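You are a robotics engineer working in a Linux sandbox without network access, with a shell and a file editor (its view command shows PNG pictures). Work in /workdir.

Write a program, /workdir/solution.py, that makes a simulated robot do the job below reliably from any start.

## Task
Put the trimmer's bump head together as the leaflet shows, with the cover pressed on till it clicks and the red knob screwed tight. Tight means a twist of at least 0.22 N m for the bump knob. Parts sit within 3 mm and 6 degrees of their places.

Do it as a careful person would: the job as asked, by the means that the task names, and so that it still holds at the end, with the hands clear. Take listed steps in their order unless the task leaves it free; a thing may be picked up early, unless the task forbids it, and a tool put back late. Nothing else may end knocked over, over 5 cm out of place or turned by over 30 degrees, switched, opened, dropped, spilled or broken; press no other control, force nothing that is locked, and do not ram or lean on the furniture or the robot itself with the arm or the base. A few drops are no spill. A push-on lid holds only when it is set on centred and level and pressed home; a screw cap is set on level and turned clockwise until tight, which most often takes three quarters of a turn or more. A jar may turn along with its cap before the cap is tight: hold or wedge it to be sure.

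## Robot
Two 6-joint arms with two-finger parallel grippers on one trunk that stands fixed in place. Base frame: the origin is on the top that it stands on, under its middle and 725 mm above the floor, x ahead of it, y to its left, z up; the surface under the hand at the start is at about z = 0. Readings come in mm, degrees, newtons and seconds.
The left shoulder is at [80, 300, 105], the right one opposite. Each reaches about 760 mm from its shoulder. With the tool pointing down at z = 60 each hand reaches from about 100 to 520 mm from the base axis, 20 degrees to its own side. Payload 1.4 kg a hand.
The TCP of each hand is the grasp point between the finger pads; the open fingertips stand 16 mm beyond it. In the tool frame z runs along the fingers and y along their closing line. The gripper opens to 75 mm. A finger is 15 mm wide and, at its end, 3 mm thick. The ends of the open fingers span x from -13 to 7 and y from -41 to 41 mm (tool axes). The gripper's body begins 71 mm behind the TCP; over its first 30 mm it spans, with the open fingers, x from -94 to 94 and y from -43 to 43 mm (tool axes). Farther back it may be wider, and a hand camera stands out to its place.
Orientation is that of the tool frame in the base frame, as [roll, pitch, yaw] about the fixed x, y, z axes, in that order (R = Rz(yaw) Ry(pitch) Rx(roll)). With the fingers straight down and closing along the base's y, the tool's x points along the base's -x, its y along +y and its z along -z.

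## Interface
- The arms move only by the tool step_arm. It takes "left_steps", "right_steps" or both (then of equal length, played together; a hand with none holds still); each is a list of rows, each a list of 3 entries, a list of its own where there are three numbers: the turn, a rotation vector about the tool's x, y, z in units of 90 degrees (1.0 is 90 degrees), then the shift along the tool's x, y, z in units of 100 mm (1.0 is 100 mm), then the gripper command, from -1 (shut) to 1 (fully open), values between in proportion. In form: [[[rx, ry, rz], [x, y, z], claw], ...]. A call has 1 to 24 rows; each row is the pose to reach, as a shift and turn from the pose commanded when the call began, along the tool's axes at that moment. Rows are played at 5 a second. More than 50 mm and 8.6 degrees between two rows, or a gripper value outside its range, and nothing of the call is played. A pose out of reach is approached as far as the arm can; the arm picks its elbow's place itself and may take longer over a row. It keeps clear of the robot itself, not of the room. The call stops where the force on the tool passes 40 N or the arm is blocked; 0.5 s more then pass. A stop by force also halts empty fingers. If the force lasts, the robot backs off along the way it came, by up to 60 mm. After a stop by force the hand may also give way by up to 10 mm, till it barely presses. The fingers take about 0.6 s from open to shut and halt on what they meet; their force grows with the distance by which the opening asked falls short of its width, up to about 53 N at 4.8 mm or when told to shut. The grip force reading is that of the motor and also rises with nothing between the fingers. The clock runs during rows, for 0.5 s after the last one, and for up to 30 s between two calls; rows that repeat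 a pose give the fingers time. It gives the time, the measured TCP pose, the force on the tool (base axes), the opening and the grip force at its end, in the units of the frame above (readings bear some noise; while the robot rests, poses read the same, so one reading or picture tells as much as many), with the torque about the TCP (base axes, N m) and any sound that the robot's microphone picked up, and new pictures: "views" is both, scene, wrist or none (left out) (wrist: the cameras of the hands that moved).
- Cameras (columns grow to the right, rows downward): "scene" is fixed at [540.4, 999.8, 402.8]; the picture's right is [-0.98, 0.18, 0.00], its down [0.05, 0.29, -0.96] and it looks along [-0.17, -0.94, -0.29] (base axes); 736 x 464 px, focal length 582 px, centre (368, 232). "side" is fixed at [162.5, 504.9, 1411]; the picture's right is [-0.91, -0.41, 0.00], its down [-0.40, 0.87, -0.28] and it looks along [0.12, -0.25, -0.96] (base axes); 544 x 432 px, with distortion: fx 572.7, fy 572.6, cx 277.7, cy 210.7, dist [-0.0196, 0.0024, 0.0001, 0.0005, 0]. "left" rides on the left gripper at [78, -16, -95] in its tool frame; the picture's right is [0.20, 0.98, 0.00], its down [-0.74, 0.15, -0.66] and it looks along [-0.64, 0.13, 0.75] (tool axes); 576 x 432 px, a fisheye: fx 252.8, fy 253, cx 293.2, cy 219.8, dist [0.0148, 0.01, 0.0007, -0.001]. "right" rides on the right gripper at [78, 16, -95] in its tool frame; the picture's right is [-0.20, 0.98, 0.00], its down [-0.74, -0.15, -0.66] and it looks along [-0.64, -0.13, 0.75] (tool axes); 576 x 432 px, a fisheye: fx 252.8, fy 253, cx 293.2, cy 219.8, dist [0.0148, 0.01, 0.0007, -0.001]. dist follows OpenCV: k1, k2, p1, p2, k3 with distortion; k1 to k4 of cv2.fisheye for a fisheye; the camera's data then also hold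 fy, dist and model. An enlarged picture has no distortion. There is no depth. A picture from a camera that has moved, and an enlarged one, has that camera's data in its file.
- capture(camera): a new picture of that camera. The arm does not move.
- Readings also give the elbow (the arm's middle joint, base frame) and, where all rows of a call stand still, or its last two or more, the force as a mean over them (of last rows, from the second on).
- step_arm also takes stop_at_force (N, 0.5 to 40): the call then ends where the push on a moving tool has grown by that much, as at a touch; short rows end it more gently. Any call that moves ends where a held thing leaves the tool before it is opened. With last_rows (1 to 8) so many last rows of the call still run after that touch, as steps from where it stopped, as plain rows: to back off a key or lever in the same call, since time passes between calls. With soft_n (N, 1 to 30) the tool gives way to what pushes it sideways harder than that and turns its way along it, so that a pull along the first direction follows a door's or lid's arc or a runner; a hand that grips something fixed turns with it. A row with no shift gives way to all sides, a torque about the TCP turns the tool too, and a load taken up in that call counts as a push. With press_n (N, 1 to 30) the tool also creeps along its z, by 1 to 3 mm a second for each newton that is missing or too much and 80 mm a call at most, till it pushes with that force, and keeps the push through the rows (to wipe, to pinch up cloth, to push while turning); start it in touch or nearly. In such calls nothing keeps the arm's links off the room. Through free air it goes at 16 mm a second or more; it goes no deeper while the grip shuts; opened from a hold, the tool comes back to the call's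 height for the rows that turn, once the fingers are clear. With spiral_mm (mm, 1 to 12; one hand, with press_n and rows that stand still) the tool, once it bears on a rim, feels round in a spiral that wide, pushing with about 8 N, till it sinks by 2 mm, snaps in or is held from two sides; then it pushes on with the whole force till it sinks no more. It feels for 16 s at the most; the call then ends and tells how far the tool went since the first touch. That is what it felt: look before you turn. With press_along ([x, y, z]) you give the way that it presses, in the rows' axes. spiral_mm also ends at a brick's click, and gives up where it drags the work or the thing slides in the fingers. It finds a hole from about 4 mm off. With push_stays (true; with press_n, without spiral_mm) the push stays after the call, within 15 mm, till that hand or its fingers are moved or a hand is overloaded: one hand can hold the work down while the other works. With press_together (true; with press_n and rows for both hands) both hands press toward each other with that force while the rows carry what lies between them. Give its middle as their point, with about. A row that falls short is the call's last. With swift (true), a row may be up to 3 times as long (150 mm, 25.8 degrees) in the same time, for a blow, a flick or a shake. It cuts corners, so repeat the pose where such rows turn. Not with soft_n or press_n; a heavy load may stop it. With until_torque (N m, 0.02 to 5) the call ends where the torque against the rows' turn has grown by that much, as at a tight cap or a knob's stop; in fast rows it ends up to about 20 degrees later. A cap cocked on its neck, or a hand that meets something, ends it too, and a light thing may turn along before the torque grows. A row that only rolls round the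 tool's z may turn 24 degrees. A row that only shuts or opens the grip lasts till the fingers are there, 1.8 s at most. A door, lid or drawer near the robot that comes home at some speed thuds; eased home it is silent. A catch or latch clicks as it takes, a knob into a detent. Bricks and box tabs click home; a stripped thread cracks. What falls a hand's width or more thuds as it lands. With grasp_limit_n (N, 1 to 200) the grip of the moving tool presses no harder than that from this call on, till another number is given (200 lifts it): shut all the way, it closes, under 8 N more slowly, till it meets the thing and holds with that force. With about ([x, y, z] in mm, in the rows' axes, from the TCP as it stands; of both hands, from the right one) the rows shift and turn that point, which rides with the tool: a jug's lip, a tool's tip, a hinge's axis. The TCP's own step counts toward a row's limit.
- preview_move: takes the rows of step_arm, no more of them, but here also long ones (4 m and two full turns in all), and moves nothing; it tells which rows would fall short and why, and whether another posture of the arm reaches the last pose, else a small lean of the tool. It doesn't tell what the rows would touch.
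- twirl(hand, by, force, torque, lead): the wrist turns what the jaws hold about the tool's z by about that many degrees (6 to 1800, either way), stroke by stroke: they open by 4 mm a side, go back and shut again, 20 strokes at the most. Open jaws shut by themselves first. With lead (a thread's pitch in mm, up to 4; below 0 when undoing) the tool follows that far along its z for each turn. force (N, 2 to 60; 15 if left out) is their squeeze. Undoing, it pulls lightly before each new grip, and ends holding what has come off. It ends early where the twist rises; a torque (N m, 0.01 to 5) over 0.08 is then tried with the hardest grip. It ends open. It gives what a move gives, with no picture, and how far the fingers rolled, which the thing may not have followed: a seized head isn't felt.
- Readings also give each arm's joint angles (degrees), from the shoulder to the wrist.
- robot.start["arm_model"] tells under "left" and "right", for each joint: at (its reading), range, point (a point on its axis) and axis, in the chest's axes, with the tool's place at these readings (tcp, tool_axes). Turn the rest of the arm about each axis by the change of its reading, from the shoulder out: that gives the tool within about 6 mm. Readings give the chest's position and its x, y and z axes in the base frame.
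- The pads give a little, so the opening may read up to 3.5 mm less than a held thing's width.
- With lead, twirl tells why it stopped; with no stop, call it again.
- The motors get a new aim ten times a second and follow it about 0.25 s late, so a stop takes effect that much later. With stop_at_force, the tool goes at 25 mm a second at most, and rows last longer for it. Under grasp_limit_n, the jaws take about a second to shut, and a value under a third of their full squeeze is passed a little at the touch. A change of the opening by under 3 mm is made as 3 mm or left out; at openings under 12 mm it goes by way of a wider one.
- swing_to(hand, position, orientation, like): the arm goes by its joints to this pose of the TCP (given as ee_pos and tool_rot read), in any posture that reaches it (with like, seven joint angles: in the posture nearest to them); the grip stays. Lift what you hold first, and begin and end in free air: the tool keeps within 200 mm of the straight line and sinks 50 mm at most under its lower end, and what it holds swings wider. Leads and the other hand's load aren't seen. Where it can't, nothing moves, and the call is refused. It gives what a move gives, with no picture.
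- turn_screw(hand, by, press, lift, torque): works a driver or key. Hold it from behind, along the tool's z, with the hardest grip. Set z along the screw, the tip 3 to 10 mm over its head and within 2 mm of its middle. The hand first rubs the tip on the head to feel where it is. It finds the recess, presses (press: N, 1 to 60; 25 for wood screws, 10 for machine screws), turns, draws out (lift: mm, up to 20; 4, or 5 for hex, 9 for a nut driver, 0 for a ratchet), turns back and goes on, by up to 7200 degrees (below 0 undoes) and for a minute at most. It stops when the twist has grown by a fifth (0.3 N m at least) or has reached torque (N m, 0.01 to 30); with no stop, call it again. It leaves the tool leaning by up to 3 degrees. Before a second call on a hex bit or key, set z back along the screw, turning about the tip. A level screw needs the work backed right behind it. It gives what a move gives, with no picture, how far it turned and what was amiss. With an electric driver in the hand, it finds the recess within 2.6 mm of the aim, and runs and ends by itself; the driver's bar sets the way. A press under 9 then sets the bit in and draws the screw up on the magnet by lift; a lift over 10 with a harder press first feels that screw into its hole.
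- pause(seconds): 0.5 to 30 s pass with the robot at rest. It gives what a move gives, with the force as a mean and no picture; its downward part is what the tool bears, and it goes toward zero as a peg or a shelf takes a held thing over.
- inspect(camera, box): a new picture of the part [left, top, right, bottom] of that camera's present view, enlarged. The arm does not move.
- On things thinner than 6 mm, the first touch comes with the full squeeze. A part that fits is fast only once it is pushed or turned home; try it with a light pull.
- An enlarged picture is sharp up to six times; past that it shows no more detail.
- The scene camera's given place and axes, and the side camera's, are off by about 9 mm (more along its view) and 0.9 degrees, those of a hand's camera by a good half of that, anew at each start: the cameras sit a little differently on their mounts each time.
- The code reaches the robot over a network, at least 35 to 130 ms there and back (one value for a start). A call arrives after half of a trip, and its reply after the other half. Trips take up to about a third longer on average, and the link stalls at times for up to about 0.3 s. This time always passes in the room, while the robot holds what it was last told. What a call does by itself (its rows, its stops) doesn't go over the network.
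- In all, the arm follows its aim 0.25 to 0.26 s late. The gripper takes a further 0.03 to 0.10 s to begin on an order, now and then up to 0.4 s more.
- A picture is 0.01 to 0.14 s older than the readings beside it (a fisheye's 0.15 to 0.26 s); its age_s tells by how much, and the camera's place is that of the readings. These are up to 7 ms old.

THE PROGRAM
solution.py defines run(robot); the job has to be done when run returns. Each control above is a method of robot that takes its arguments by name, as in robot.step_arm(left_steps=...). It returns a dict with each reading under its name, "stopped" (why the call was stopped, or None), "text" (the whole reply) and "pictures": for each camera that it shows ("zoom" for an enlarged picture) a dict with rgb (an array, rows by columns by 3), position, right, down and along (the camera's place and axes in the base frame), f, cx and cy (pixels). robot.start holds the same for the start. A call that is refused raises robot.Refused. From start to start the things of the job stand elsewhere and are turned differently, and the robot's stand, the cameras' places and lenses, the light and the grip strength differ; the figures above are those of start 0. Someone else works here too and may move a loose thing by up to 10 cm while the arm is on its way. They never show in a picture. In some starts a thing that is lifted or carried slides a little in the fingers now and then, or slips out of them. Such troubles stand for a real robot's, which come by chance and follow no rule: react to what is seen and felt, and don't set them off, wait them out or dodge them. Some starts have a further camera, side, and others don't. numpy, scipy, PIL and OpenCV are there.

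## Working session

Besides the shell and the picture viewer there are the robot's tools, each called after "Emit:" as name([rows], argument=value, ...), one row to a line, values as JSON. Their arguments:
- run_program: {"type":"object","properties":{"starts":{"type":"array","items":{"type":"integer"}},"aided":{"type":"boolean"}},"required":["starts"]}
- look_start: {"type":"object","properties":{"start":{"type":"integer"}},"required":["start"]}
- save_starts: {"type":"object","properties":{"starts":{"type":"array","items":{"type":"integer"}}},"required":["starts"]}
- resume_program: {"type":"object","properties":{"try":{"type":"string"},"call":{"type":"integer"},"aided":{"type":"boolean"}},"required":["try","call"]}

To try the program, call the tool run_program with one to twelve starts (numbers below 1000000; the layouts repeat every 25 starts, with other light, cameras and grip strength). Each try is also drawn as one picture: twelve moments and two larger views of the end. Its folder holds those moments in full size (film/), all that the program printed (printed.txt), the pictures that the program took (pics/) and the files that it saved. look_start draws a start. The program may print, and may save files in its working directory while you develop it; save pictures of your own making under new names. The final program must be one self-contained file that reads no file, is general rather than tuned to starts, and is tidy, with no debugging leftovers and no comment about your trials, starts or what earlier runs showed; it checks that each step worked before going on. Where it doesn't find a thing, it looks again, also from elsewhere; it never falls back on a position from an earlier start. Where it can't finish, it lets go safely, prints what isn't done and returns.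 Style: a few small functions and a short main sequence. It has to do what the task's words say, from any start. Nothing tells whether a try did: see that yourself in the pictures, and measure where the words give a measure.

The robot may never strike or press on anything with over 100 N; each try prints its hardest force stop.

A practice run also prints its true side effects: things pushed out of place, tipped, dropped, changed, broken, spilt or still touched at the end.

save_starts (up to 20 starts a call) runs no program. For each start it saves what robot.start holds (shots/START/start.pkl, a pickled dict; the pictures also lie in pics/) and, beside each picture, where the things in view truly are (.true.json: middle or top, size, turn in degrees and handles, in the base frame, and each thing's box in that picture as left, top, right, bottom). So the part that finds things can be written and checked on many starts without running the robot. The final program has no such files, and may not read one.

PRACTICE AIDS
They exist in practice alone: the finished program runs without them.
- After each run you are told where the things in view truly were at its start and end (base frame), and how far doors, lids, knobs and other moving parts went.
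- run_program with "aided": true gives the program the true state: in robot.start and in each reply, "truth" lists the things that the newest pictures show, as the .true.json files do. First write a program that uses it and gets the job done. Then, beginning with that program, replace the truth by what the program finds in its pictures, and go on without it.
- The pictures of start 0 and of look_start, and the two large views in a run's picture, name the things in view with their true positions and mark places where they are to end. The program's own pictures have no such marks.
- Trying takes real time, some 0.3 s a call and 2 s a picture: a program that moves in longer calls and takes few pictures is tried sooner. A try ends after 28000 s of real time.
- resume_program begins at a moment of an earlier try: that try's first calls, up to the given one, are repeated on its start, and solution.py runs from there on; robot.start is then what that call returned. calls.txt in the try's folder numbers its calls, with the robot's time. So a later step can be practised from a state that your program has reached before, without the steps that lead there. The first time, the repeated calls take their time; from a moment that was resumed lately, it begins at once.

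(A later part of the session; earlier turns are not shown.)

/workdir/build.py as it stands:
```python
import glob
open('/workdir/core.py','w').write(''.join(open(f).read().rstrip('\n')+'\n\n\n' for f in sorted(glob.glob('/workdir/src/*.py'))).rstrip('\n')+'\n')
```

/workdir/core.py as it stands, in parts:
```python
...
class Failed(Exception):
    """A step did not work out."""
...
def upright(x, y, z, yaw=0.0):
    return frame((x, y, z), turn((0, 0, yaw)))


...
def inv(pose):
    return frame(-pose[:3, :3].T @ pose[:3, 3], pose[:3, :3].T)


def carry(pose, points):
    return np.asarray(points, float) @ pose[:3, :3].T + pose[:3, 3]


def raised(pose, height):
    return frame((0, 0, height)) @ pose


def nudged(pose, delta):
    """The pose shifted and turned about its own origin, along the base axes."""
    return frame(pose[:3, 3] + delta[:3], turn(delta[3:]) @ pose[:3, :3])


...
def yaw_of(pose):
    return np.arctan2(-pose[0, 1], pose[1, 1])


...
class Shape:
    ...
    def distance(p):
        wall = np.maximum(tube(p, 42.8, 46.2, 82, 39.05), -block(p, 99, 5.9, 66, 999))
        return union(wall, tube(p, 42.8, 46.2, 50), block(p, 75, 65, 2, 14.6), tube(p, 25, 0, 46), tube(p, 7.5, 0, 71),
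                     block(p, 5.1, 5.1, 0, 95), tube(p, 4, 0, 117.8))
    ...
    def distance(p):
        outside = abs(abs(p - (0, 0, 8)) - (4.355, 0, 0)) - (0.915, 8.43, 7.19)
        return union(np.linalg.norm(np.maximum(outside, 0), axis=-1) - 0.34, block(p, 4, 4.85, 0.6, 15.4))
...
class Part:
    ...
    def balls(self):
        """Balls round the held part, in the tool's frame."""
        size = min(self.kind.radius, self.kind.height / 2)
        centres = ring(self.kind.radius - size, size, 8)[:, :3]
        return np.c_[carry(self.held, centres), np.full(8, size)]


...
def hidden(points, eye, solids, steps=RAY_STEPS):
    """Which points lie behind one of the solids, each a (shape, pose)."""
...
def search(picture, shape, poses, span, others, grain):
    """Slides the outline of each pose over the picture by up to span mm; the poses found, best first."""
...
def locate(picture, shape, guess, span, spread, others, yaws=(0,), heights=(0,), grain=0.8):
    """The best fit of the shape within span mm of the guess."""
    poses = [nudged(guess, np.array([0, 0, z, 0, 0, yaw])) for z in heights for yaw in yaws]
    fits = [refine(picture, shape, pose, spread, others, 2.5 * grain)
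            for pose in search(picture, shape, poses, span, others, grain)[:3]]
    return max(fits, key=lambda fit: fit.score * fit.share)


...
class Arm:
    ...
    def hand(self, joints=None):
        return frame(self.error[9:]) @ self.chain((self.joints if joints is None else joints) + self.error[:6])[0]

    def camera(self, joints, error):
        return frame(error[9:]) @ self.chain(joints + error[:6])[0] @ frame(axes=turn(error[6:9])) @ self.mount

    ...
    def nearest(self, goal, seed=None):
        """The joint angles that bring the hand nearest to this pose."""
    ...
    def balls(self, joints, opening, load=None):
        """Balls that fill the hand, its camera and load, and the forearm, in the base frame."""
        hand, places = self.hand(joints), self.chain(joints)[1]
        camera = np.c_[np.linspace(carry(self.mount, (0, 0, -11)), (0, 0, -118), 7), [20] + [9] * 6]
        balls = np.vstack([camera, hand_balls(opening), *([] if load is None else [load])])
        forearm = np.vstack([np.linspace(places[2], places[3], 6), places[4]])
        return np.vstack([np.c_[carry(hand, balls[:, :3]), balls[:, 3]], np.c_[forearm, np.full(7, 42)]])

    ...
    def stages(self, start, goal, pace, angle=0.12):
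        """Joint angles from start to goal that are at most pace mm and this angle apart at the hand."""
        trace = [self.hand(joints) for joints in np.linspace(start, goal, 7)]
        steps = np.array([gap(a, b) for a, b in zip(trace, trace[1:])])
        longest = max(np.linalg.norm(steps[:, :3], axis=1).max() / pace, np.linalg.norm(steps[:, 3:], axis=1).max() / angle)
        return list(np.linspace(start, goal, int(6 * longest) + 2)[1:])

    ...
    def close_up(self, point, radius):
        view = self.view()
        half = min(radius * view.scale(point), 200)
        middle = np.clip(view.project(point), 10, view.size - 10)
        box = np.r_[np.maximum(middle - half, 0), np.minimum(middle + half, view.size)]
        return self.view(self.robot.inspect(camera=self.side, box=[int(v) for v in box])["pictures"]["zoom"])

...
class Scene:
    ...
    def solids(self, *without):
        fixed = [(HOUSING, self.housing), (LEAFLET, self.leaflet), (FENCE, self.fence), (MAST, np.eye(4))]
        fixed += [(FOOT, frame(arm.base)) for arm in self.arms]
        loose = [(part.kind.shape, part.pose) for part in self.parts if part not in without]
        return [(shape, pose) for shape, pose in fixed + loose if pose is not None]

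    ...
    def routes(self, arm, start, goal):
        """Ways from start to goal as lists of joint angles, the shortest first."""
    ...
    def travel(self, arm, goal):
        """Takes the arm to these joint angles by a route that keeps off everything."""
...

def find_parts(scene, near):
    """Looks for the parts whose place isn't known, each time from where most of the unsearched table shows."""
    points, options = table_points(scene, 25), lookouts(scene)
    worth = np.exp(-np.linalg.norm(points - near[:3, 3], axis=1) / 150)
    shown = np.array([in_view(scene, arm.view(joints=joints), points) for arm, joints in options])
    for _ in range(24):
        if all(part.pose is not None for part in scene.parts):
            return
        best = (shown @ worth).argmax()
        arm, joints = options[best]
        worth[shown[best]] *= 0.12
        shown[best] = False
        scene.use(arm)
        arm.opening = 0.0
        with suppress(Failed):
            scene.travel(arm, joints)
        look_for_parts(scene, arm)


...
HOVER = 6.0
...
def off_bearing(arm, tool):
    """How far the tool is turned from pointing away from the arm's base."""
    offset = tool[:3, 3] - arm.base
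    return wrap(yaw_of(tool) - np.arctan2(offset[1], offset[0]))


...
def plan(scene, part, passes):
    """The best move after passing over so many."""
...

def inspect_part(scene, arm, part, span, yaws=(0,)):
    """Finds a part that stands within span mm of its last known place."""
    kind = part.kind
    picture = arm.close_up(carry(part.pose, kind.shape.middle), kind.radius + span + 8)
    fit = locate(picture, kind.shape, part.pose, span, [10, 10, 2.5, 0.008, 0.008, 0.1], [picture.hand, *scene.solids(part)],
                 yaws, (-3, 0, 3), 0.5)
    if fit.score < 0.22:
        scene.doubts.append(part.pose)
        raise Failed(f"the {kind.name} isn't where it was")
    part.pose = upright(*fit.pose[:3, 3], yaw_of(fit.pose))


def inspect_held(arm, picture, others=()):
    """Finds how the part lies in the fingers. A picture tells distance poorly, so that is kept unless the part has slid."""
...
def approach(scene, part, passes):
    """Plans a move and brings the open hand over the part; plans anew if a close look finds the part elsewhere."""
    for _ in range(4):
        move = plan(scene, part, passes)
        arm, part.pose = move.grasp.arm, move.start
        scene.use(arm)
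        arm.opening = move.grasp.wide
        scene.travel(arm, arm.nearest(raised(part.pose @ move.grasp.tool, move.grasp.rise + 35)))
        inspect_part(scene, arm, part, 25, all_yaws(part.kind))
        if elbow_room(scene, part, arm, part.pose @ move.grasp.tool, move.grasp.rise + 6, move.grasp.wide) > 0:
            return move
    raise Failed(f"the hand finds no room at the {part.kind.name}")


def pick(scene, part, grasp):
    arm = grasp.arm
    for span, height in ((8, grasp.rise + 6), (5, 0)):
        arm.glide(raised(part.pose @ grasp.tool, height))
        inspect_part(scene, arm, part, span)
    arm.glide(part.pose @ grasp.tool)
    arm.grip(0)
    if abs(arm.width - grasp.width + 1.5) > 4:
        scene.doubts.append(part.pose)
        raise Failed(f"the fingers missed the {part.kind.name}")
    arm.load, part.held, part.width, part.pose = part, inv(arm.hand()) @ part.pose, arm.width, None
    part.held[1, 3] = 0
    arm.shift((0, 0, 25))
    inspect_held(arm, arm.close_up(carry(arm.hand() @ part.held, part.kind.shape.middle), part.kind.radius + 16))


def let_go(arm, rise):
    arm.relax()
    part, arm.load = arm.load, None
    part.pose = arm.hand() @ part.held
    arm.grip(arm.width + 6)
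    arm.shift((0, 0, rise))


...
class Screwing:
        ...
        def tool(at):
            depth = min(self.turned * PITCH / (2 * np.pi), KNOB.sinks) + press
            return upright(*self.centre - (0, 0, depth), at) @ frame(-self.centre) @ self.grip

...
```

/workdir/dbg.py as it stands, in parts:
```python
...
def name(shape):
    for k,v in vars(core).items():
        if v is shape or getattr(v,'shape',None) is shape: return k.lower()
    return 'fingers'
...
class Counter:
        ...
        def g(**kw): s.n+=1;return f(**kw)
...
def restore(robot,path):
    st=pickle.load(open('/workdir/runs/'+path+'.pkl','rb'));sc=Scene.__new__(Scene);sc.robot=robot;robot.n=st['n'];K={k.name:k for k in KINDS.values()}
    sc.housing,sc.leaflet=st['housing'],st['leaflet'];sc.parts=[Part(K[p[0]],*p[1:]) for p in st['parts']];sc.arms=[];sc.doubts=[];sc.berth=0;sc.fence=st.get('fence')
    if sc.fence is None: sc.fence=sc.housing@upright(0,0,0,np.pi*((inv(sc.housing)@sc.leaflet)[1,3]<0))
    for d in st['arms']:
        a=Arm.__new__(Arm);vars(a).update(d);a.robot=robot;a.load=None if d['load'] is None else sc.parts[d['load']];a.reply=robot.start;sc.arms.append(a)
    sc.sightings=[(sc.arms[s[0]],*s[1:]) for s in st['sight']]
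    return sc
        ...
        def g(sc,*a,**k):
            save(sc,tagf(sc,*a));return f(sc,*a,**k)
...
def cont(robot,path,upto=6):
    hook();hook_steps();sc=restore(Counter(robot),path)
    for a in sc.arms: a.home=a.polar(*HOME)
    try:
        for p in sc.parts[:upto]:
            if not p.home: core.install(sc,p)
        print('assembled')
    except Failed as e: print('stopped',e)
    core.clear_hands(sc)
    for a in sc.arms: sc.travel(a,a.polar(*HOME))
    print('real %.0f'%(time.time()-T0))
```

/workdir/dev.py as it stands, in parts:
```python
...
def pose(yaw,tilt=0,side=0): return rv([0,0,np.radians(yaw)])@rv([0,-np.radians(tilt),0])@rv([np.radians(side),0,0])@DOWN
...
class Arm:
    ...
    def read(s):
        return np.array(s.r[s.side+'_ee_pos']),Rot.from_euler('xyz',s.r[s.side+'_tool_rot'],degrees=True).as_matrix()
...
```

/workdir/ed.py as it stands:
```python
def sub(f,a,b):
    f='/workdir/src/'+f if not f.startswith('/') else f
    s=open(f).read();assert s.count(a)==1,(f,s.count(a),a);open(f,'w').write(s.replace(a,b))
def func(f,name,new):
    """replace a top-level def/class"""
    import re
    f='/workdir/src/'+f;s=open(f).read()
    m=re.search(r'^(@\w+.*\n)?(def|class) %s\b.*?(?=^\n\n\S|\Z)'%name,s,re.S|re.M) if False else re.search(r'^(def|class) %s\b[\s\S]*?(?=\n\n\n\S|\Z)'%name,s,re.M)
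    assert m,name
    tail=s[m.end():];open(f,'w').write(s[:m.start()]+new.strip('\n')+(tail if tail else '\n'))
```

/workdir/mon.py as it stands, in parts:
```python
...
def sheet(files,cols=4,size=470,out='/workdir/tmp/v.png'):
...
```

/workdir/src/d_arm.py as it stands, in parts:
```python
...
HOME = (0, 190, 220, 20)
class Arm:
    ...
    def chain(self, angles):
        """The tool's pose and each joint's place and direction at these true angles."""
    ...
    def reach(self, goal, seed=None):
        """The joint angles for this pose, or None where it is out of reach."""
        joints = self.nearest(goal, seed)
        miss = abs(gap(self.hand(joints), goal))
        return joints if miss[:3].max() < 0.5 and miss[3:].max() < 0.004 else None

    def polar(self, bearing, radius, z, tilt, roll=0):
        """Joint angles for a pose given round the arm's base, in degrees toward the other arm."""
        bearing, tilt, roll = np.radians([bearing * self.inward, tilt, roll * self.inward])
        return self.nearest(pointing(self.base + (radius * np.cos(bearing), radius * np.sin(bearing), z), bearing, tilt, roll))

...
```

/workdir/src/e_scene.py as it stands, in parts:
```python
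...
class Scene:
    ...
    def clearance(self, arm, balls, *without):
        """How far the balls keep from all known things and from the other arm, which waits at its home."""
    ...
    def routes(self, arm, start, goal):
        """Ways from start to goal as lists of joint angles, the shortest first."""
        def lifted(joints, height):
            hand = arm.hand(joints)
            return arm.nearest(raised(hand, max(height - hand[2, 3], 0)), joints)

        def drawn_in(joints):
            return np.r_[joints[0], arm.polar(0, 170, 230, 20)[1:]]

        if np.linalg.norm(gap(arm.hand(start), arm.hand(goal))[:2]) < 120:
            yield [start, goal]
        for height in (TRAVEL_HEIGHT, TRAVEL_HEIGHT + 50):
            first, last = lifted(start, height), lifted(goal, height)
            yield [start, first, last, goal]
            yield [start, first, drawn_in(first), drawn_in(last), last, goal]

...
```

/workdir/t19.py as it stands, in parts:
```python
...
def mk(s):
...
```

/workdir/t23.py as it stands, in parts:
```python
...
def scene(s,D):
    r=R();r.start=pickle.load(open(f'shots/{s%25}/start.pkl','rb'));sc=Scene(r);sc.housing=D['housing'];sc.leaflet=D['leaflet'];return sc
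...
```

```bash
cd /workdir; grep -n -B4 -A1 "FAILED" runs/050_start149/dbg.txt | cut -c1-150; grep -c . runs/050_start149/dbg.txt; echo; grep -n -B3 -A1 "FAILED" runs/050_start132/dbg.txt | cut -c1-260; echo; grep -n -B22 -A22 "FAILED" runs/050_start131/dbg.txt | grep -v "fit \|held" | cut -c1-200
```

```text
40-[33] saved install0 65 real 221
41-[34] fit eyelet 0.38/0.64 [454.7 136.3  -0.1] moved [-0.4  1.8 -0.1] [ 0.2 -0.2  0.8] even 0.36
42-[34] move eyelet left 12 6.0 True [439.4 227.6  66. ]
43-[35] fit eyelet 0.12/0.81 [463.  129.8  -3.1] moved [ 8.3 -6.5 -3. ] [ 0. -0.  2.] even 0.07
44:[35] FAILED the eyelet isn't where it was
45-[35] saved clear 70 real 235
--
106-[96] fit eyelet 0.46/0.72 [456.6 139.1   1.4] moved [ 7.6 -0.9  1.4] [ 0.1  0.2 56.8] even 0.46
107-[97] fit eyelet 0.45/0.61 [453.5 135.8   0.5] moved [-3.1 -3.3  0.5] [ 0.1 -0.1  0.4] even 0.40
108-[97] move eyelet left 12 6.0 True [439.4 227.6  66. ]
109-[98] fit eyelet 0.05/0.65 [458.3 126.7  -2.4] moved [ 4.8 -9.1 -2.9] [0.  0.  0.5] even 0.06
110:[98] FAILED the eyelet isn't where it was
111-[98] saved clear 155 real 460
--
225-[212] fit eyelet 0.44/0.89 [455.7 136.4   2.8] moved [ 3.7 -0.6  2.8] [-0.1  0.2 57.2] even 0.44
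226-[213] fit eyelet 0.39/0.68 [454.3 135.7  -0.1] moved [-1.4 -0.7 -0.1] [ 0.1 -0.1  0.3] even 0.40
227-[213] move eyelet left 12 6.0 True [383.4 170.8  66. ]
228-[214] fit eyelet 0.00/0.00 [446.9 143.    2.9] moved [-7.4  7.2  3. ] [0. 0. 0.] even 0.00
229:[214] FAILED the eyelet isn't where it was
230-[214] saved clear 317 real 892
--
436-[420] fit eyelet 0.23/0.43 [392.3 258.7  -0.9] moved [18.3 -7.3 -0.9] [  0.    0.  -44.8] even 0.00
437-[421] fit eyelet 0.09/1.00 [402.7 619.5  -0.1] moved [ 7.7  8.5 -0.1] [  0.   -0.  -44.6] even 0.09
438-[422] fit eyelet 0.12/1.00 [408.3 296.3  -0.3] moved [ 1.3 -8.7 -0.3] [  0.1   0.  -44.6] even 0.17
439-[423] fit eyelet 0.08/1.00 [173.4 613.5  -0.1] moved [-11.6   5.5  -0.1] [  0.   -0.  -44.4] even 0.10
440:[423] FAILED the eyelet couldn't be put in
441-[423] saved clear 605 real 1544
441

175-[73] fit housing 0.50/0.49 [200.1 231.6  -0.8] moved [-1.1 -0.8 -0.8] [-0.1 -0.1 -0.3] even 0.51
176-[73] seated spool 0.39 [-0.2  0.3  0.9] [-0.6 -0.4 -0.1] 38 38 39 39 8 9 12 11 13 12 13 10 8 6 4 5 3 3 2 2 3 4 4 4 4 1 2 3 5 4 4 3 3
177-[73] saved install4 187 real 644
178:[73] FAILED the arm's way is blocked
179-[73] saved clear 187 real 644
180-[74] fit cover 0.39/1.00 [ 121.6 -150.2    1.1] moved [-0.4  0.8  1.1] [-0.6  0.1  0. ] even 0.40
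181-[75] fit cover 0.08/1.00 [ 110.1 -147.7   -3.4] moved [-11.5   2.5  -3.4] [-0.1 -0.   0. ] even 0.08
182:[75] FAILED the cover isn't where it was
183-[75] saved clear 197 real 677
--
187-[78] move cover left 50 12.0 True [201.3 232.4  78. ]
188-[79] fit cover 0.26/0.98 [ 109.1 -148.     8. ] moved [-0.2  0.1  0. ] [-0.8  0.2 -0. ] even 0.27
189-[80] fit cover 0.22/0.95 [ 109.7 -147.6    8. ] moved [ 0.6  0.4 -0. ] [-0.4  0.1  0. ] even 0.22
190:[80] FAILED the cover isn't where it was
191-[80] saved clear 216 real 731
192-[81] fit cover 0.39/1.00 [ 121.6 -150.1    1.2] moved [-0.4 -2.1  1.2] [-0.5  0.1 -0. ] even 0.40
193-[82] fit cover 0.08/1.00 [ 108.8 -147.2    3.3] moved [-12.7   2.8   3.3] [-0.   0.1 -0. ] even 0.08
194:[82] FAILED the cover isn't where it was
195-[82] saved clear 229 real 776
196-[83] fit cover 0.39/1.00 [ 121.5 -150.3    0.7] moved [-0.5  0.7  0.7] [-0.6  0.1 -0.1] even 0.39
197-[84] fit cover 0.39/1.00 [ 122.8 -145.2    2.6] moved [ 0.8 -0.2  2.6] [-0.2  0.   0. ] even 0.39
198-[85] fit cover 0.06/1.00 [ 105.1 -148.7   -1.7] moved [-17.8  -3.4  -1.7] [-0.  0. -0.] even 0.06
199:[85] FAILED the cover isn't where it was
200-[85] saved clear 253 real 856
--
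209-[94] fit cover 0.34/1.00 [ 121.  -144.9    5.6] moved [2.  3.1 5.6] [-0.4  0.1 -0.1] even 0.35
210-[95] fit cover 0.45/1.00 [ 118.4 -148.5    0.7] moved [-0.6 -0.5  0.7] [-0.6  0.1 -0.4] even 0.46
211-[96] fit cover 0.45/1.00 [ 115.9 -150.8   -1.2] moved [-6.1  6.2 -1.2] [-0.8  0.5 -0. ] even 0.46
212:[96] FAILED the cover couldn't be put in
213-[96] saved clear 353 real 1179

193-[82] slide [-0.5  0.5 83.6] [-0.4  0.1 -0. ] lag [ 0.4 -0.9  1.1] False
197-[83] slide [ 1.5  0.3 76.5] [-0.3  0.5 -0. ] lag [ 0.7 -1.8 -4.7] True
198-[83] press [  0.5  -1.5 -10.2] [3.8, -1.8, 9.4] None
199-[83] press [  0.7  -1.1 -15.7] [3.7, -0.4, 10.3] None
200-[83] press [  1.2  -0.9 -21.8] [3.9, -0.5, 13.0] None
201-[83] press [  1.4  -1.2 -27.9] [1.0, 0.5, 13.6] None
202-[83] press [  1.4  -1.2 -33.6] [2.3, 1.0, 17.0] None
203-[83] press [  1.5  -1.2 -39.4] [1.6, 2.4, 20.7] None
204-[83] press [  1.5  -1.1 -44.1] [1.1, 3.0, 21.9] None
205-[83] press [  1.6  -0.9 -49.1] [0.1, 3.9, 23.8] None
206-[83] press [  2.2  -1.5 -53.2] [0.9, 4.3, 26.4] None
207-[83] press [  3.1  -1.9 -56.3] [-0.1, 5.1, 28.3] None
208-[83] press [  3.1  -1.9 -62. ] [0.4, 7.2, 31.7] None
209-[83] press [  2.9  -1.7 -67.5] [1.3, 5.2, 35.8] None
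210-[83] play left {} stopped in row 3 (left hand): the force on the tool passed its limit at 40 N (the readings are from after the stop); the commanded pose is now the measured one [] at [348.9  79.9
211-[83] press [0. 0. 0.] [0.6, 1.7, 2.3] None
212:[83] FAILED the cover doesn't click
213-[83] saved clear 212 real 697
215-[84] move cover left 50 6.0 True [352.1  79.9  78. ]
220-[87] saved hover 233 real 750
230-[90] slide [  0.7  -0.5 122.1] [-0.  -0.7  0. ] lag [ 0.2  1.9 14.7] False
234-[91] slide [  0.7  -0.6 111.7] [ 0.4 -0.1 -0. ] lag [-0.3  1.6 12.1] False
```

```bash
cd /workdir && cat mon.py | head -20; python3 - <<'E'
import mon
mon.sheet(['runs/050_start149/fits/%03d.jpg'%i for i in (34,35,98,214)]+['runs/050_start132/fits/%03d.jpg'%i for i in (74,75,79,80)])
E
grep -n -A60 "FAILED the cover doesn't" runs/050_start131/dbg.txt | grep  "press\|seated\|fit cover" | head -20 | cut -c1-170; grep "heard" runs/050_start131/dbg.txt | cut -c1-200; grep -h "^\[[0-9]*\] press" runs/0{48,49,50}*/dbg.txt | grep -v "None$" | sed 's/.*press//' | cut -c1-100 | sort -t']' -k1,1 | awk '{print}' | head -40
```

```text
import sys,cv2,numpy as np
def sheet(files,cols=4,size=470,out='/workdir/tmp/v.png'):
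    T=[]
    for f in files:
        im=cv2.imread(f)
        if im is None: continue
        s=size/max(im.shape[:2]);im=cv2.resize(im,None,fx=s,fy=s,interpolation=cv2.INTER_AREA)
        t=np.zeros((size,size,3),np.uint8);t[:im.shape[0],:im.shape[1]]=im[:size,:size]
        cv2.putText(t,f.replace('runs/','').replace('/fits','').replace('start',''),(3,16),0,.5,(255,255,0),1);T.append(t)
    cols=min(cols,len(T));T+=[T[0]*0]*(-len(T)%cols)
    cv2.imwrite(out,np.vstack([np.hstack(T[i:i+cols]) for i in range(0,len(T),cols)]))
if __name__=='__main__':
    F=[]
    for a in sys.argv[1:]:
        r,ns=a.split(':');r=r.replace('_','_start')
        F+=[f'runs/{r}/fits/%03d.jpg'%int(n) for n in ns.split(',')]
    sheet(F,size=470 if len(F)>3 else 560)
214-[84] fit cover 0.42/0.99 [187.8  90.6   2.7] moved [-0.9  0.8  2.7] [-0.2 -0.3 -0. ] even 0.42
216-[85] fit cover 0.37/0.97 [187.7  91.    2.7] moved [-0.   0.4 -0. ] [-0.3 -0.   0. ] even 0.38
217-[86] fit cover 0.34/0.95 [187.9  91.3   2.6] moved [ 0.2  0.3 -0.1] [-0.3 -0.2 -0. ] even 0.35
218-[87] fit cover 0.36/0.94 [188.7  90.9  25.1] moved [ 0.1 -0.4 -0.4] [-0.6 -0.2  0. ] even 0.36
221-[88] fit cover 0.36/0.94 [352.   78.5 124.1] moved [ 0.4 -0.1 -0.7] [-0.1 -0.3 -0. ] even 0.37
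224-[89] fit cover 0.34/0.94 [351.4  79.2 119.2] moved [ 0.4 -0.2 -0.5] [0.1 0.  0. ] even 0.35
227-[90] fit cover 0.37/0.94 [352.   80.  121.4] moved [ 0.4 -0.2 -0.5] [-0. -0.  0.] even 0.38
231-[91] fit cover 0.37/0.94 [352.4  80.  110.9] moved [ 0.5 -0.1 -0.5] [ 0.   0.1 -0. ] even 0.38
235-[92] fit cover 0.41/0.94 [352.2  79.1  98.7] moved [ 0.4 -0.3 -0.5] [ 0.  0. -0.] even 0.42
239-[93] fit cover 0.38/0.94 [351.   79.4  85.7] moved [ 0.4 -0.1 -0.5] [-0.1  0.1 -0. ] even 0.39
243-[94] fit cover 0.37/0.86 [350.4  78.7  77.6] moved [ 0.5 -0.2 -0.8] [-0.1 -0.4  0. ] even 0.38
247-[95] fit cover 0.37/0.86 [351.1  79.   76.6] moved [ 1.  -0.2 -1.1] [ 0.1 -0.1  0. ] even 0.37
251-[96] fit cover 0.37/0.85 [350.6  79.   76.5] moved [ 0.5 -0.4 -0.7] [-0.1  0.2 -0. ] even 0.37
255-[96] press [  2.2   0.7 -14.2] [1.1, -1.1, 12.1] None
256-[96] press [  2.6   0.7 -19.5] [0.1, -1.0, 14.1] None
258-[96] press [  2.3   0.6 -24.5] [1.2, -2.1, 16.5] snap
260-[97] seated cover 0.39 [0.1 0.3 0.7] [-0.7  0.1 -0. ] 38 39 39 39 32 10 11 7 7 6 5 5 2 4 4 4 5 4 3 4 4 5
[96] play left {} None [('heard', 'snap')] at [349.1  79.9 101.6] F [1.2, -2.1, 16.5] [0.41, 0.05, -0.04] w 48.6 t 395.2
 [  0.1  -1.  -20.3] [-0.6, -0.7, 15.8] snap
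 [  0.4  -0.7 -26.7] [1.2, -0.9, 12.5] snap
 [  0.5  -0.2 -16.1] [1.7, -0.4, 15.2] snap
 [  0.5  -1.3 -32.6] [2.0, 0.5, 17.5] snap
 [  0.7  -0.2 -37.8] [0.3, 1.6, 17.9] snap
 [  0.7  -0.9 -14.3] [-1.0, -0.5, 18.1] snap
 [  0.7  -1.2 -25.9] [0.8, -0.3, 15.0] snap
 [  1.    0.6 -29.5] [0.8, 0.0, 13.8] snap
 [  1.1   0.4 -37. ] [0.7, -0.5, 17.5] snap
 [  1.1   0.5 -22.1] [-3.0, 0.1, 12.5] snap
 [  1.1   1.6 -31.6] [-0.7, -0.8, 13.8] snap
 [  1.1  -0.3 -37.1] [0.6, -0.3, 17.6] snap
 [  1.2   1.2 -48.9] [-1.5, -3.9, 19.4] snap
 [  1.2  -0.  -28.2] [1.0, -0.9, 16.5] snap
 [  1.2  -0.3 -36.6] [0.7, -0.1, 19.3] snap
 [  1.4  -1.7 -21.2] [0.5, -0.5, 12.9] snap
 [  1.5  -0.2 -33. ] [2.6, 0.6, 14.8] snap
 [  1.5  -1.6 -27. ] [-0.5, -0.4, 14.0] snap
 [  1.6  -0.1 -33.3] [0.3, -0.4, 17.0] snap
 [  1.7   0.8 -35.5] [-0.1, -0.3, 16.1] snap
 [  1.7  -0.7 -32.9] [-3.7, 2.4, 19.7] snap
 [  1.9   0.4 -33.2] [-0.1, -0.8, 14.8] snap
 [  1.9  -0.4 -40.8] [-0.3, 1.0, 18.0] snap
 [  1.9  -1.1 -31.6] [-0.1, -0.2, 16.5] snap
 [  1.9  -1.6 -32.2] [-4.9, 2.4, 16.2] snap
 [  2.    2.4 -30.4] [0.7, 1.0, 12.0] snap
 [  2.2   0.1 -21. ] [0.7, 0.2, 15.8] snap
 [  2.3   0.6 -24.5] [1.2, -2.1, 16.5] snap
 [  2.4   0.  -21.5] [-0.6, 2.0, 13.7] snap
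 [  2.4   0.4 -27.3] [0.4, 0.7, 12.3] snap
 [  2.8  -0.3 -29.8] [-4.6, 2.5, 17.5] snap
 [  2.8  -1.9 -42.9] [-2.3, 1.6, 20.1] snap
 [ -0.1  -0.6 -16.8] [1.5, -1.0, 16.5] snap
```

View /workdir/tmp/v.png

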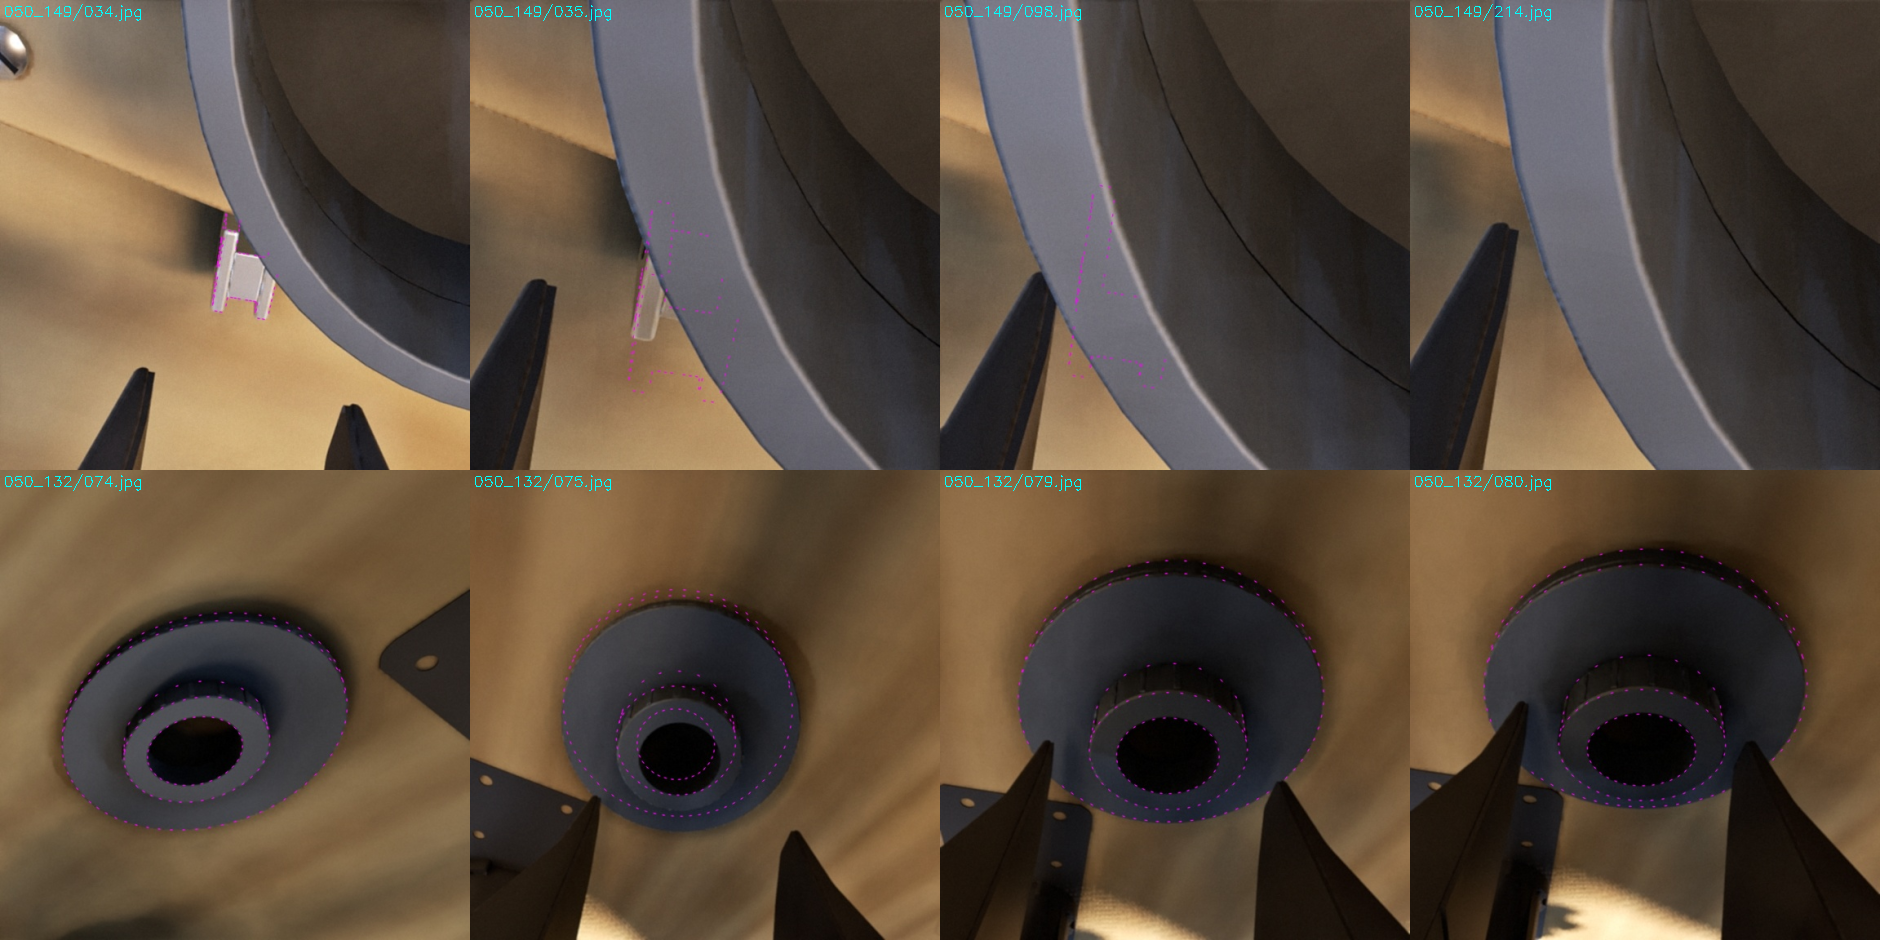

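```bash
cd /workdir && cat > t39.py <<'E'
import glob,re,numpy as np,collections
S=collections.defaultdict(list);C=[]
for f in sorted(glob.glob('runs/0*_start*/dbg.txt')):
    if int(f[5:8])<43: continue
    L=open(f).read().split('\n')
    for i,l in enumerate(L):
        if ' move ' in l:
            for j in (-1,1,2):
                m=re.match(r'\[\d+\] fit (\w+) ([\d.]+)/([\d.]+) \[(.*?)\] moved \[(.*?)\]',L[i+j])
                if m: S[m[1],j].append((float(m[2]),float(m[4].split()[2]),f[5:-8]))
        if ' press ' in l and ' slide ' in L[i-1]:
            k=i
            while ' press ' in L[k] or ' play ' in L[k]: k+=1
            v=np.array(re.search(r'slide \[(.*?)\] \[(.*?)\]',L[i-1])[1].split(),float);C.append((round(np.hypot(*v[:2]),1),v[2],k-i,'FAILED' in L[k]))
for k in sorted(S):
    v=np.array([x[:2] for x in S[k]]);print(k,len(v),'score',np.sort(v[:,0])[:8],'med',np.median(v[:,0]),'z',np.percentile(v[:,1],[0,5,50,95,100]).round(1))
print([(float(a),float(b),c,d) for a,b,c,d in sorted(C)[-14:]])
E
python3 t39.py; grep -h -B1 "isn't where" runs/0{43,48,49,50}_*/dbg.txt | grep " fit " | awk '{print $3,$4}' | sort | tr '\n' ';'
```

```text
('cover', -1) 52 score [0.32 0.32 0.34 0.36 0.36 0.37 0.37 0.38] med 0.43 z [-0.6 -0.   2.9  5.6  8. ]
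('cover', 1) 52 score [0.04 0.26 0.27 0.3  0.32 0.33 0.33 0.33] med 0.37 z [-1.2 -0.4  2.9  6.3  8. ]
('cover', 2) 51 score [0.22 0.26 0.27 0.28 0.28 0.3  0.31 0.31] med 0.35 z [-1.  -0.4  2.8  6.2  8. ]
('eyelet', -1) 103 score [0.37 0.38 0.38 0.39 0.39 0.4  0.4  0.41] med 0.52 z [-4.  -3.2  1.6  3.9  8.6]
('eyelet', 1) 103 score [0.   0.04 0.05 0.07 0.08 0.12 0.45 0.45] med 0.58 z [-4.7 -3.1  1.3  4.2  7.4]
('eyelet', 2) 97 score [0.47 0.47 0.49 0.5  0.51 0.51 0.52 0.52] med 0.58 z [-5.2 -3.3  1.2  4.   7.6]
('knob', -1) 54 score [0.32 0.33 0.35 0.36 0.37 0.37 0.37 0.38] med 0.445 z [ -3.9  -2.8   0.4 104.5 105.5]
('knob', 1) 54 score [0.39 0.39 0.39 0.4  0.41 0.42 0.42 0.43] med 0.47 z [ -3.2  -1.9   0.8 104.2 105.2]
('knob', 2) 54 score [0.37 0.39 0.39 0.4  0.4  0.42 0.43 0.43] med 0.47 z [ -2.7  -1.7   1.1 104.5 105.4]
('spool', -1) 49 score [0.22 0.32 0.33 0.33 0.37 0.37 0.38 0.39] med 0.44 z [-2.9 -1.5  1.   3.5  4.8]
('spool', 1) 49 score [0.31 0.33 0.34 0.37 0.38 0.39 0.39 0.39] med 0.43 z [-2.7 -0.9  0.7  3.5  4.5]
('spool', 2) 49 score [0.31 0.35 0.37 0.38 0.39 0.39 0.4  0.41] med 0.42 z [-2.8 -1.8  0.6  3.6  4.5]
('spring', -1) 50 score [0.26 0.32 0.33 0.33 0.34 0.34 0.34 0.35] med 0.415 z [-6.2 -4.1  0.8  3.5  3.7]
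('spring', 1) 50 score [0.31 0.34 0.35 0.35 0.35 0.36 0.36 0.36] med 0.46 z [-5.1 -3.7  0.6  3.7  4. ]
('spring', 2) 50 score [0.32 0.33 0.33 0.34 0.36 0.36 0.36 0.36] med 0.43 z [-5.8 -5.1  0.4  3.1  4.7]
[(0.6, 78.9, 5, False), (0.7, 77.6, 7, False), (0.7, 78.3, 5, False), (0.7, 78.8, 7, False), (0.7, 79.1, 4, False), (0.8, 78.8, 4, False), (0.8, 79.1, 7, False), (0.8, 79.3, 6, False), (0.8, 79.8, 6, False), (0.9, 79.3, 3, False), (0.9, 79.5, 4, False), (1.0, 79.3, 6, False), (1.5, 76.5, 14, True), (1.7, 80.3, 8, False)]
cover 0.04/0.98;cover 0.06/1.00;cover 0.08/1.00;cover 0.08/1.00;cover 0.22/0.95;eyelet 0.00/0.00;eyelet 0.00/0.00;eyelet 0.01/0.78;eyelet 0.02/0.75;eyelet 0.03/0.73;eyelet 0.04/1.00;eyelet 0.05/0.65;eyelet 0.07/1.00;eyelet 0.08/1.00;eyelet 0.12/0.81;eyelet 0.18/0.53;knob 0.05/1.00;knob 0.10/1.00;spool 0.03/1.00;spool 0.06/0.99;spool 0.06/1.00;spool 0.09/1.00;spool 0.12/1.00;spring 0.17/0.86;
```

```bash
cd /workdir && cat > e1.py <<'E'
from ed import *
func('h_hand.py','inspect_part','''def in_sight(scene, arm, part, pose, joints):
    """Whether the hand's camera has a clear line to the part at this pose."""
    ray = np.linspace(carry(pose, part.kind.shape.middle), arm.camera(joints, arm.error)[:3, 3], 50)[10:]
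    return all(shape.distance(carry(inv(place), ray)).min() > 4 for shape, place in scene.solids(part))


def inspect_part(scene, arm, part, span, yaws=(0,)):
    """Finds a part that stands within span mm of its last known place, unless that place is hidden."""
    if not in_sight(scene, arm, part, part.pose, arm.joints):
        return
    kind, spread = part.kind, [10, 10, 2.5, 0.008, 0.008, 0.1]
    picture = arm.close_up(carry(part.pose, kind.shape.middle), kind.radius + span + 8)
    for heights in ((-3, 0, 3), (-9, -6, 6, 9)):
        fit = locate(picture, kind.shape, part.pose, span, spread, [picture.hand, *scene.solids(part)], yaws, heights, 0.5)
        if fit.score > 0.2:
            part.pose = upright(*fit.pose[:3, 3], yaw_of(fit.pose))
            return
    scene.doubts.append(part.pose)
    raise Failed(f"the {kind.name} isn't where it was")
''')
sub('h_hand.py','''        scene.travel(arm, arm.nearest(raised(part.pose @ move.grasp.tool, move.grasp.rise + 35)))
''','''        above = [arm.nearest(raised(part.pose @ move.grasp.tool, move.grasp.rise + z)) for z in range(35, 136, 25)]
        scene.travel(arm, next((joints for joints in above if in_sight(scene, arm, part, raised(part.pose, -6), joints)), above[-1]))
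''')
sub('h_hand.py','''    inspect_held(arm, arm.close_up(carry(arm.hand() @ part.held, part.kind.shape.middle), part.kind.radius + 16))
''','''    pose = arm.hand() @ part.held
    if in_sight(scene, arm, part, pose, arm.joints):
        inspect_held(arm, arm.close_up(carry(pose, part.kind.shape.middle), part.kind.radius + 16))
''')
sub('j_main.py','''    find_parts(scene, near)


def install''','''    find_parts(scene, near)
    if part.pose is None:
        scene.doubts.clear()
        find_parts(scene, near)


def install''')
E
python3 e1.py && python3 build.py && cat > t40.py <<'E'
import dbg,sys
from core import *
class R: start={};n=0
sc=dbg.restore(R(),sys.argv[1]);p=sc.parts[int(sys.argv[2])]
print([np.degrees(a.home[0]).round() for a in sc.arms],[np.degrees(a.aim).round() for a in sc.arms])
m=plan(sc,p,0);arm=m.grasp.arm;print(arm.side,sc.berth,m.final,np.degrees(np.arccos(-m.grasp.tool[2,2])))
goal=arm.nearest(raised(m.start@m.grasp.tool,m.grasp.rise+35));other=sc.arms[arm is sc.arms[0]]
for corners in sc.routes(arm,arm.aim,goal):
    path=[j for a,b in zip(corners,corners[1:]) for j in arm.stages(a,b,30)];out=[]
    for j in [arm.aim,*path]:
        b=arm.balls(j,m.grasp.wide);th=other.balls(other.home,75)[::3]
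        r=[(int((sh.distance(carry(inv(po),b[:,:3]))-b[:,3]).min()),dbg.name(sh)) for sh,po in sc.solids()]
        r.append((int((np.linalg.norm(b[:,None,:3]-th[:,:3],axis=2)-th[:,3]-18-b[:,3:]).min()),'other'))
        out.append((*min(r),arm.hand(j)[:3,3].round().tolist()))
    print(min(out),out[0],out[-1])
E
python3 t40.py 050_start132/install4_187 4
```

```text
[np.float64(-39.0), np.float64(-43.0)] [array([ 23., -20., 110.,  84.,  91.,  17.]), array([-43., -23.,  99.,  81.,  86.,  -5.])]
left 14 True 6.000000000000026
(-41, 'mast', [117.0, -135.0, 202.0]) (35, 'housing', [200.0, 232.0, 170.0]) (16, 'foot', [119.0, -147.0, 74.0])
(-51, 'mast', [103.0, -86.0, 227.0]) (35, 'housing', [200.0, 232.0, 170.0]) (16, 'foot', [119.0, -147.0, 74.0])
(-67, 'mast', [114.0, -135.0, 247.0]) (35, 'housing', [200.0, 232.0, 170.0]) (16, 'foot', [119.0, -147.0, 74.0])
(-67, 'mast', [87.0, -41.0, 261.0]) (35, 'housing', [200.0, 232.0, 170.0]) (16, 'foot', [119.0, -147.0, 74.0])
```

```bash
cd /workdir && cat >> t40.py <<'E'
np.set_printoptions(precision=0,suppress=True)
print('off',np.degrees(off_bearing(arm,m.start@m.grasp.tool)))
for j in list(sc.routes(arm,arm.aim,goal))[0]:
    b=arm.balls(j,75);d=MAST.distance(b[:,:3])-b[:,3];k=d.argmin();print(np.degrees(j),arm.hand(j)[:3,3],d[k].round(),k,len(b),b[k],arm.chain(j)[1][2:5].ravel())
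E
python3 t40.py 050_start132/install4_187 4 | tail -5
```

```text
off 7.373230875662196
[ 23. -20. 110.  84.  91.  17.] [200. 232. 170.] 153.0 0 98 [106. 210. 265.  20.] [ -6. 328. 353. 219. 231. 415. 262. 213. 345.]
[ 23. -25. 104.  86.  90.  16.] [200. 231. 205.] 155.0 0 98 [ 95. 217. 288.  20.] [-24. 335. 345. 188. 246. 449. 240. 224. 387.]
[ 94.  38.  40.  86. 131.  36.] [ 117. -135.  202.] -41.0 94 98 [ 38. -19. 378.  42.] [  47.  117.  313.   32. -110.  421.   28. -167.  360.]
[82. 52. 40. 81. 89.  1.] [ 119. -147.   74.] 19.0 92 98 [100.  26. 279.  42.] [  93.   75.  269.  128. -170.  319.  135. -217.  250.]
```

```bash
cd /workdir && cat > e1.py <<'E'
from ed import *
sub('e_scene.py','''        def lifted(joints, height):
            hand = arm.hand(joints)
            return arm.nearest(raised(hand, max(height - hand[2, 3], 0)), joints)

''','')
sub('e_scene.py',"lifted(start, height), lifted(goal, height)","arm.lifted(start, height), arm.lifted(goal, height)")
sub('d_arm.py','''    def polar(self''','''    def lifted(self, joints, height):
        """These joint angles with the hand raised to at least this height, leaning outward if it must."""
        hand = self.hand(joints)
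        side = np.cross(hand[:3, 3] - self.base, (0, 0, 1))
        poses = [nudged(raised(hand, max(height - hand[2, 3], 0)), np.r_[0, 0, 0, lean * side / np.linalg.norm(side)])
                 for lean in (0, 0.15, 0.3, 0.45, 0.6)]
        return self.nearest(next((pose for pose in poses if self.reach(pose, joints) is not None), poses[0]), joints)

    def polar(self''')
E
python3 e1.py && python3 build.py && python3 t40.py 050_start132/install4_187 4 | tail -9 | cut -c1-150
cat > t41.py <<'E'
# dry run of all travels for the known layouts
from t19 import *
import dbg
def go(sc,arm,goal,tag,out):
    try: sc.travel(arm,goal)
    except Failed: out.append(tag)
    arm.aim=goal.copy();arm.joints=goal.copy()
for s in map(int,sys.argv[1:]):
    sc=mk(s);out=[]
    for a in sc.arms:
        a.play=lambda path,**k:True
        aside=(a.polar(b,*HOME[1:]) for b in (-40,-20));a.home=next((j for j in aside if sc.clearance(a,a.balls(j,75))>45),a.home)
    for p in sc.parts:
        for k in range(3):
            m=plan(sc,p,0);g=m.grasp;a=g.arm;p.pose=m.start;o=sc.arms[a is sc.arms[0]];n=p.kind.name[:3]
            if abs(o.aim-o.home).max()>.1: go(sc,o,o.home,n+' park',out)
            a.opening=a.width=g.wide
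            above=[a.nearest(raised(p.pose@g.tool,g.rise+z)) for z in range(35,136,25)]
            i=next((i for i,j in enumerate(above) if in_sight(sc,a,p,raised(p.pose,-6),j)),-1)
            if i: out.append('%s look%d'%(n,i))
            go(sc,a,above[i],n+' approach',out)
            if not in_sight(sc,a,p,p.pose,a.nearest(p.pose@g.tool)): out.append(n+' blind')
            a.aim=a.nearest(raised(p.pose@g.tool,25));a.load=p;p.held=inv(g.tool);p.pose=None;a.opening=0;a.width=g.width
            go(sc,a,a.nearest(raised(m.goal,p.kind.entry+HOVER+8-p.kind.seat if m.final else 25)@g.tool),n+' carry',out)
            a.load=None;p.pose=m.goal;a.opening=a.width=g.width+6
            a.aim=a.nearest(raised(m.goal@g.tool,max(p.kind.entry-p.kind.seat+5,30) if m.final else p.kind.height+10))
            if m.final: p.home=True;break
    print(s,[int(np.degrees(a.home[0])) for a in sc.arms],out,flush=True)
E
(for i in 0 1; do python3 t41.py $(seq $i 2 24) > tmp/p$i.txt & done; wait; cat tmp/p[01].txt | sort -n)
```

```text
(12, 'mast', [119.0, -147.0, 205.0]) (35, 'housing', [200.0, 232.0, 170.0]) (16, 'foot', [119.0, -147.0, 74.0])
(-8, 'mast', [102.0, -6.0, 241.0]) (35, 'housing', [200.0, 232.0, 170.0]) (16, 'foot', [119.0, -147.0, 74.0])
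(9, 'mast', [119.0, -147.0, 255.0]) (35, 'housing', [200.0, 232.0, 170.0]) (16, 'foot', [119.0, -147.0, 74.0])
(-9, 'mast', [102.0, -5.0, 258.0]) (35, 'housing', [200.0, 232.0, 170.0]) (16, 'foot', [119.0, -147.0, 74.0])
off 7.373230875662196
[ 23. -20. 110.  84.  91.  17.] [200. 232. 170.] 153.0 0 98 [106. 210. 265.  20.] [ -6. 328. 353. 219. 231. 415. 262. 213. 345.]
[ 23. -25. 104.  86.  90.  16.] [200. 232. 205.] 153.0 0 98 [ 94. 216. 287.  20.] [-26. 336. 344. 185. 247. 449. 238. 224. 387.]
[82. 25. 58. 65. 89.  1.] [ 119. -147.  205.] 12.0 0 98 [ 68. -31. 251.  20.] [  79.  171.  345.  113.  -63.  434.  123. -135.  392.]
[82. 52. 40. 81. 89.  1.] [ 119. -147.   74.] 19.0 92 98 [100.  26. 279.  42.] [  93.   75.  269.  128. -170.  319.  135. -217.  250.]
0 [-39, -20] []
1 [-39, -39] []
2 [-39, -40] []
3 [-40, -40] []
4 [-40, -39] []
5 [-39, -40] []
6 [-40, -40] []
7 [-39, -39] []
8 [-40, -39] []
9 [-39, -19] []
10 [-40, -20] []
11 [-39, -39] []
12 [-40, 0] []
13 [-40, -40] []
14 [-40, -39] []
15 [-39, -40] []
16 [-40, -40] []
17 [-40, -19] []
18 [-40, -40] []
19 [-40, -19] []
20 [-39, -20] ['spr blind']
21 [-40, -39] []
22 [0, -40] []
23 [-40, -39] []
24 [-40, 0] ['eye blind']
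```

```bash
cd /workdir && sed -i '/for a in sc.arms: a.home=a.polar(\*HOME)/d; s/for a in sc.arms: sc.travel(a,a.polar(\*HOME))/for a in sc.arms: sc.travel(a,a.home)/' dbg.py && cp solution.py wrapper.py && cat > cont.sh <<'E'
#!/bin/bash
cat > /workdir/solution.py <<X
import sys; sys.path.insert(0,'/workdir')
import dbg
def run(robot):
    dbg.cont(robot,'$1',${2:-6})
X
E
chmod +x cont.sh; ./cont.sh 050_start149/install0_65
```

```text
(no output)
```

Emit:
resume_program(try="050_start149", call=65)

```text
start 149: the program ran to its end; ended at 613 s after 279 calls; force stops 0; side effects: none; picture: runs/051_start149/film.png
truly, at the start (base frame, mm): line eyelet middle [454.0, 136.0, 8.0], turned -124.0 degrees; line eyelet middle [511.0, 252.0, 8.0], turned 104.0 degrees; coil spring middle [549.0, 96.0, 12.0], turned 158.0 degrees; line spool middle [332.0, 295.0, 24.0], turned -20.0 degrees; spool cover middle [311.0, 7.0, 11.0], turned -133.0 degrees; bump knob middle [207.0, 202.0, 13.0], turned -51.0 degrees; flower pot middle [382.0, -339.0, 37.0], turned -135.0 degrees; flower pot middle [269.0, -410.0, 60.0], turned -135.0 degrees; leaflet middle [608.0, -33.0, 133.0], turned -137.0 degrees
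truly, at the end (base frame, mm): line eyelet middle [438.0, 226.0, 74.0], turned -137.0 degrees; line eyelet middle [382.0, 170.0, 74.0], turned 45.0 degrees; coil spring middle [411.0, 198.0, 62.0], turned 145.0 degrees; line spool middle [410.0, 198.0, 78.0], turned -45.0 degrees; spool cover middle [410.0, 198.0, 87.0], turned -103.0 degrees; bump knob middle [410.0, 198.0, 114.0], turned -27.0 degrees; flower pot middle [269.0, -410.0, 60.0], turned -135.0 degrees; flower pot middle [382.0, -339.0, 37.0], turned -135.0 degrees
Trying again: the eyelet isn't where it was.
assembled
real 944
```

```bash
cd /workdir && ./cont.sh 050_start132/install4_187
```

```text
(no output)
```

Emit:
resume_program(try="050_start132", call=187)

```text
start 132: the program ran to its end; ended at 633 s after 145 calls; force stops 0; side effects: none; picture: runs/052_start132/film.png
truly, at the start (base frame, mm): line eyelet middle [277.0, 372.0, 8.0], turned 137.0 degrees; line eyelet middle [148.0, 115.0, 8.0], turned 138.0 degrees; coil spring middle [289.0, 219.0, 12.0], turned 59.0 degrees; line spool middle [9.0, 144.0, 24.0], turned -173.0 degrees; spool cover middle [115.0, -146.0, 11.0], turned -150.0 degrees; bump knob middle [166.0, 14.0, 13.0], turned -147.0 degrees; leaflet middle [487.0, 302.0, 133.0], turned -78.0 degrees; flower pot middle [530.0, -300.0, 60.0], turned -90.0 degrees; flower pot middle [560.0, -170.0, 37.0], turned -90.0 degrees
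truly, at the end (base frame, mm): line eyelet middle [200.0, 190.0, 74.0], turned 90.0 degrees; line eyelet middle [200.0, 270.0, 74.0], turned -90.0 degrees; coil spring middle [199.0, 229.0, 62.0], turned 60.0 degrees; line spool middle [200.0, 230.0, 78.0], turned -2.0 degrees; spool cover middle [200.0, 230.0, 87.0], turned -105.0 degrees; bump knob middle [200.0, 230.0, 114.0], turned -91.0 degrees; leaflet middle [487.0, 302.0, 133.0], turned -78.0 degrees; flower pot middle [530.0, -300.0, 60.0], turned -90.0 degrees
assembled
real 1055
```

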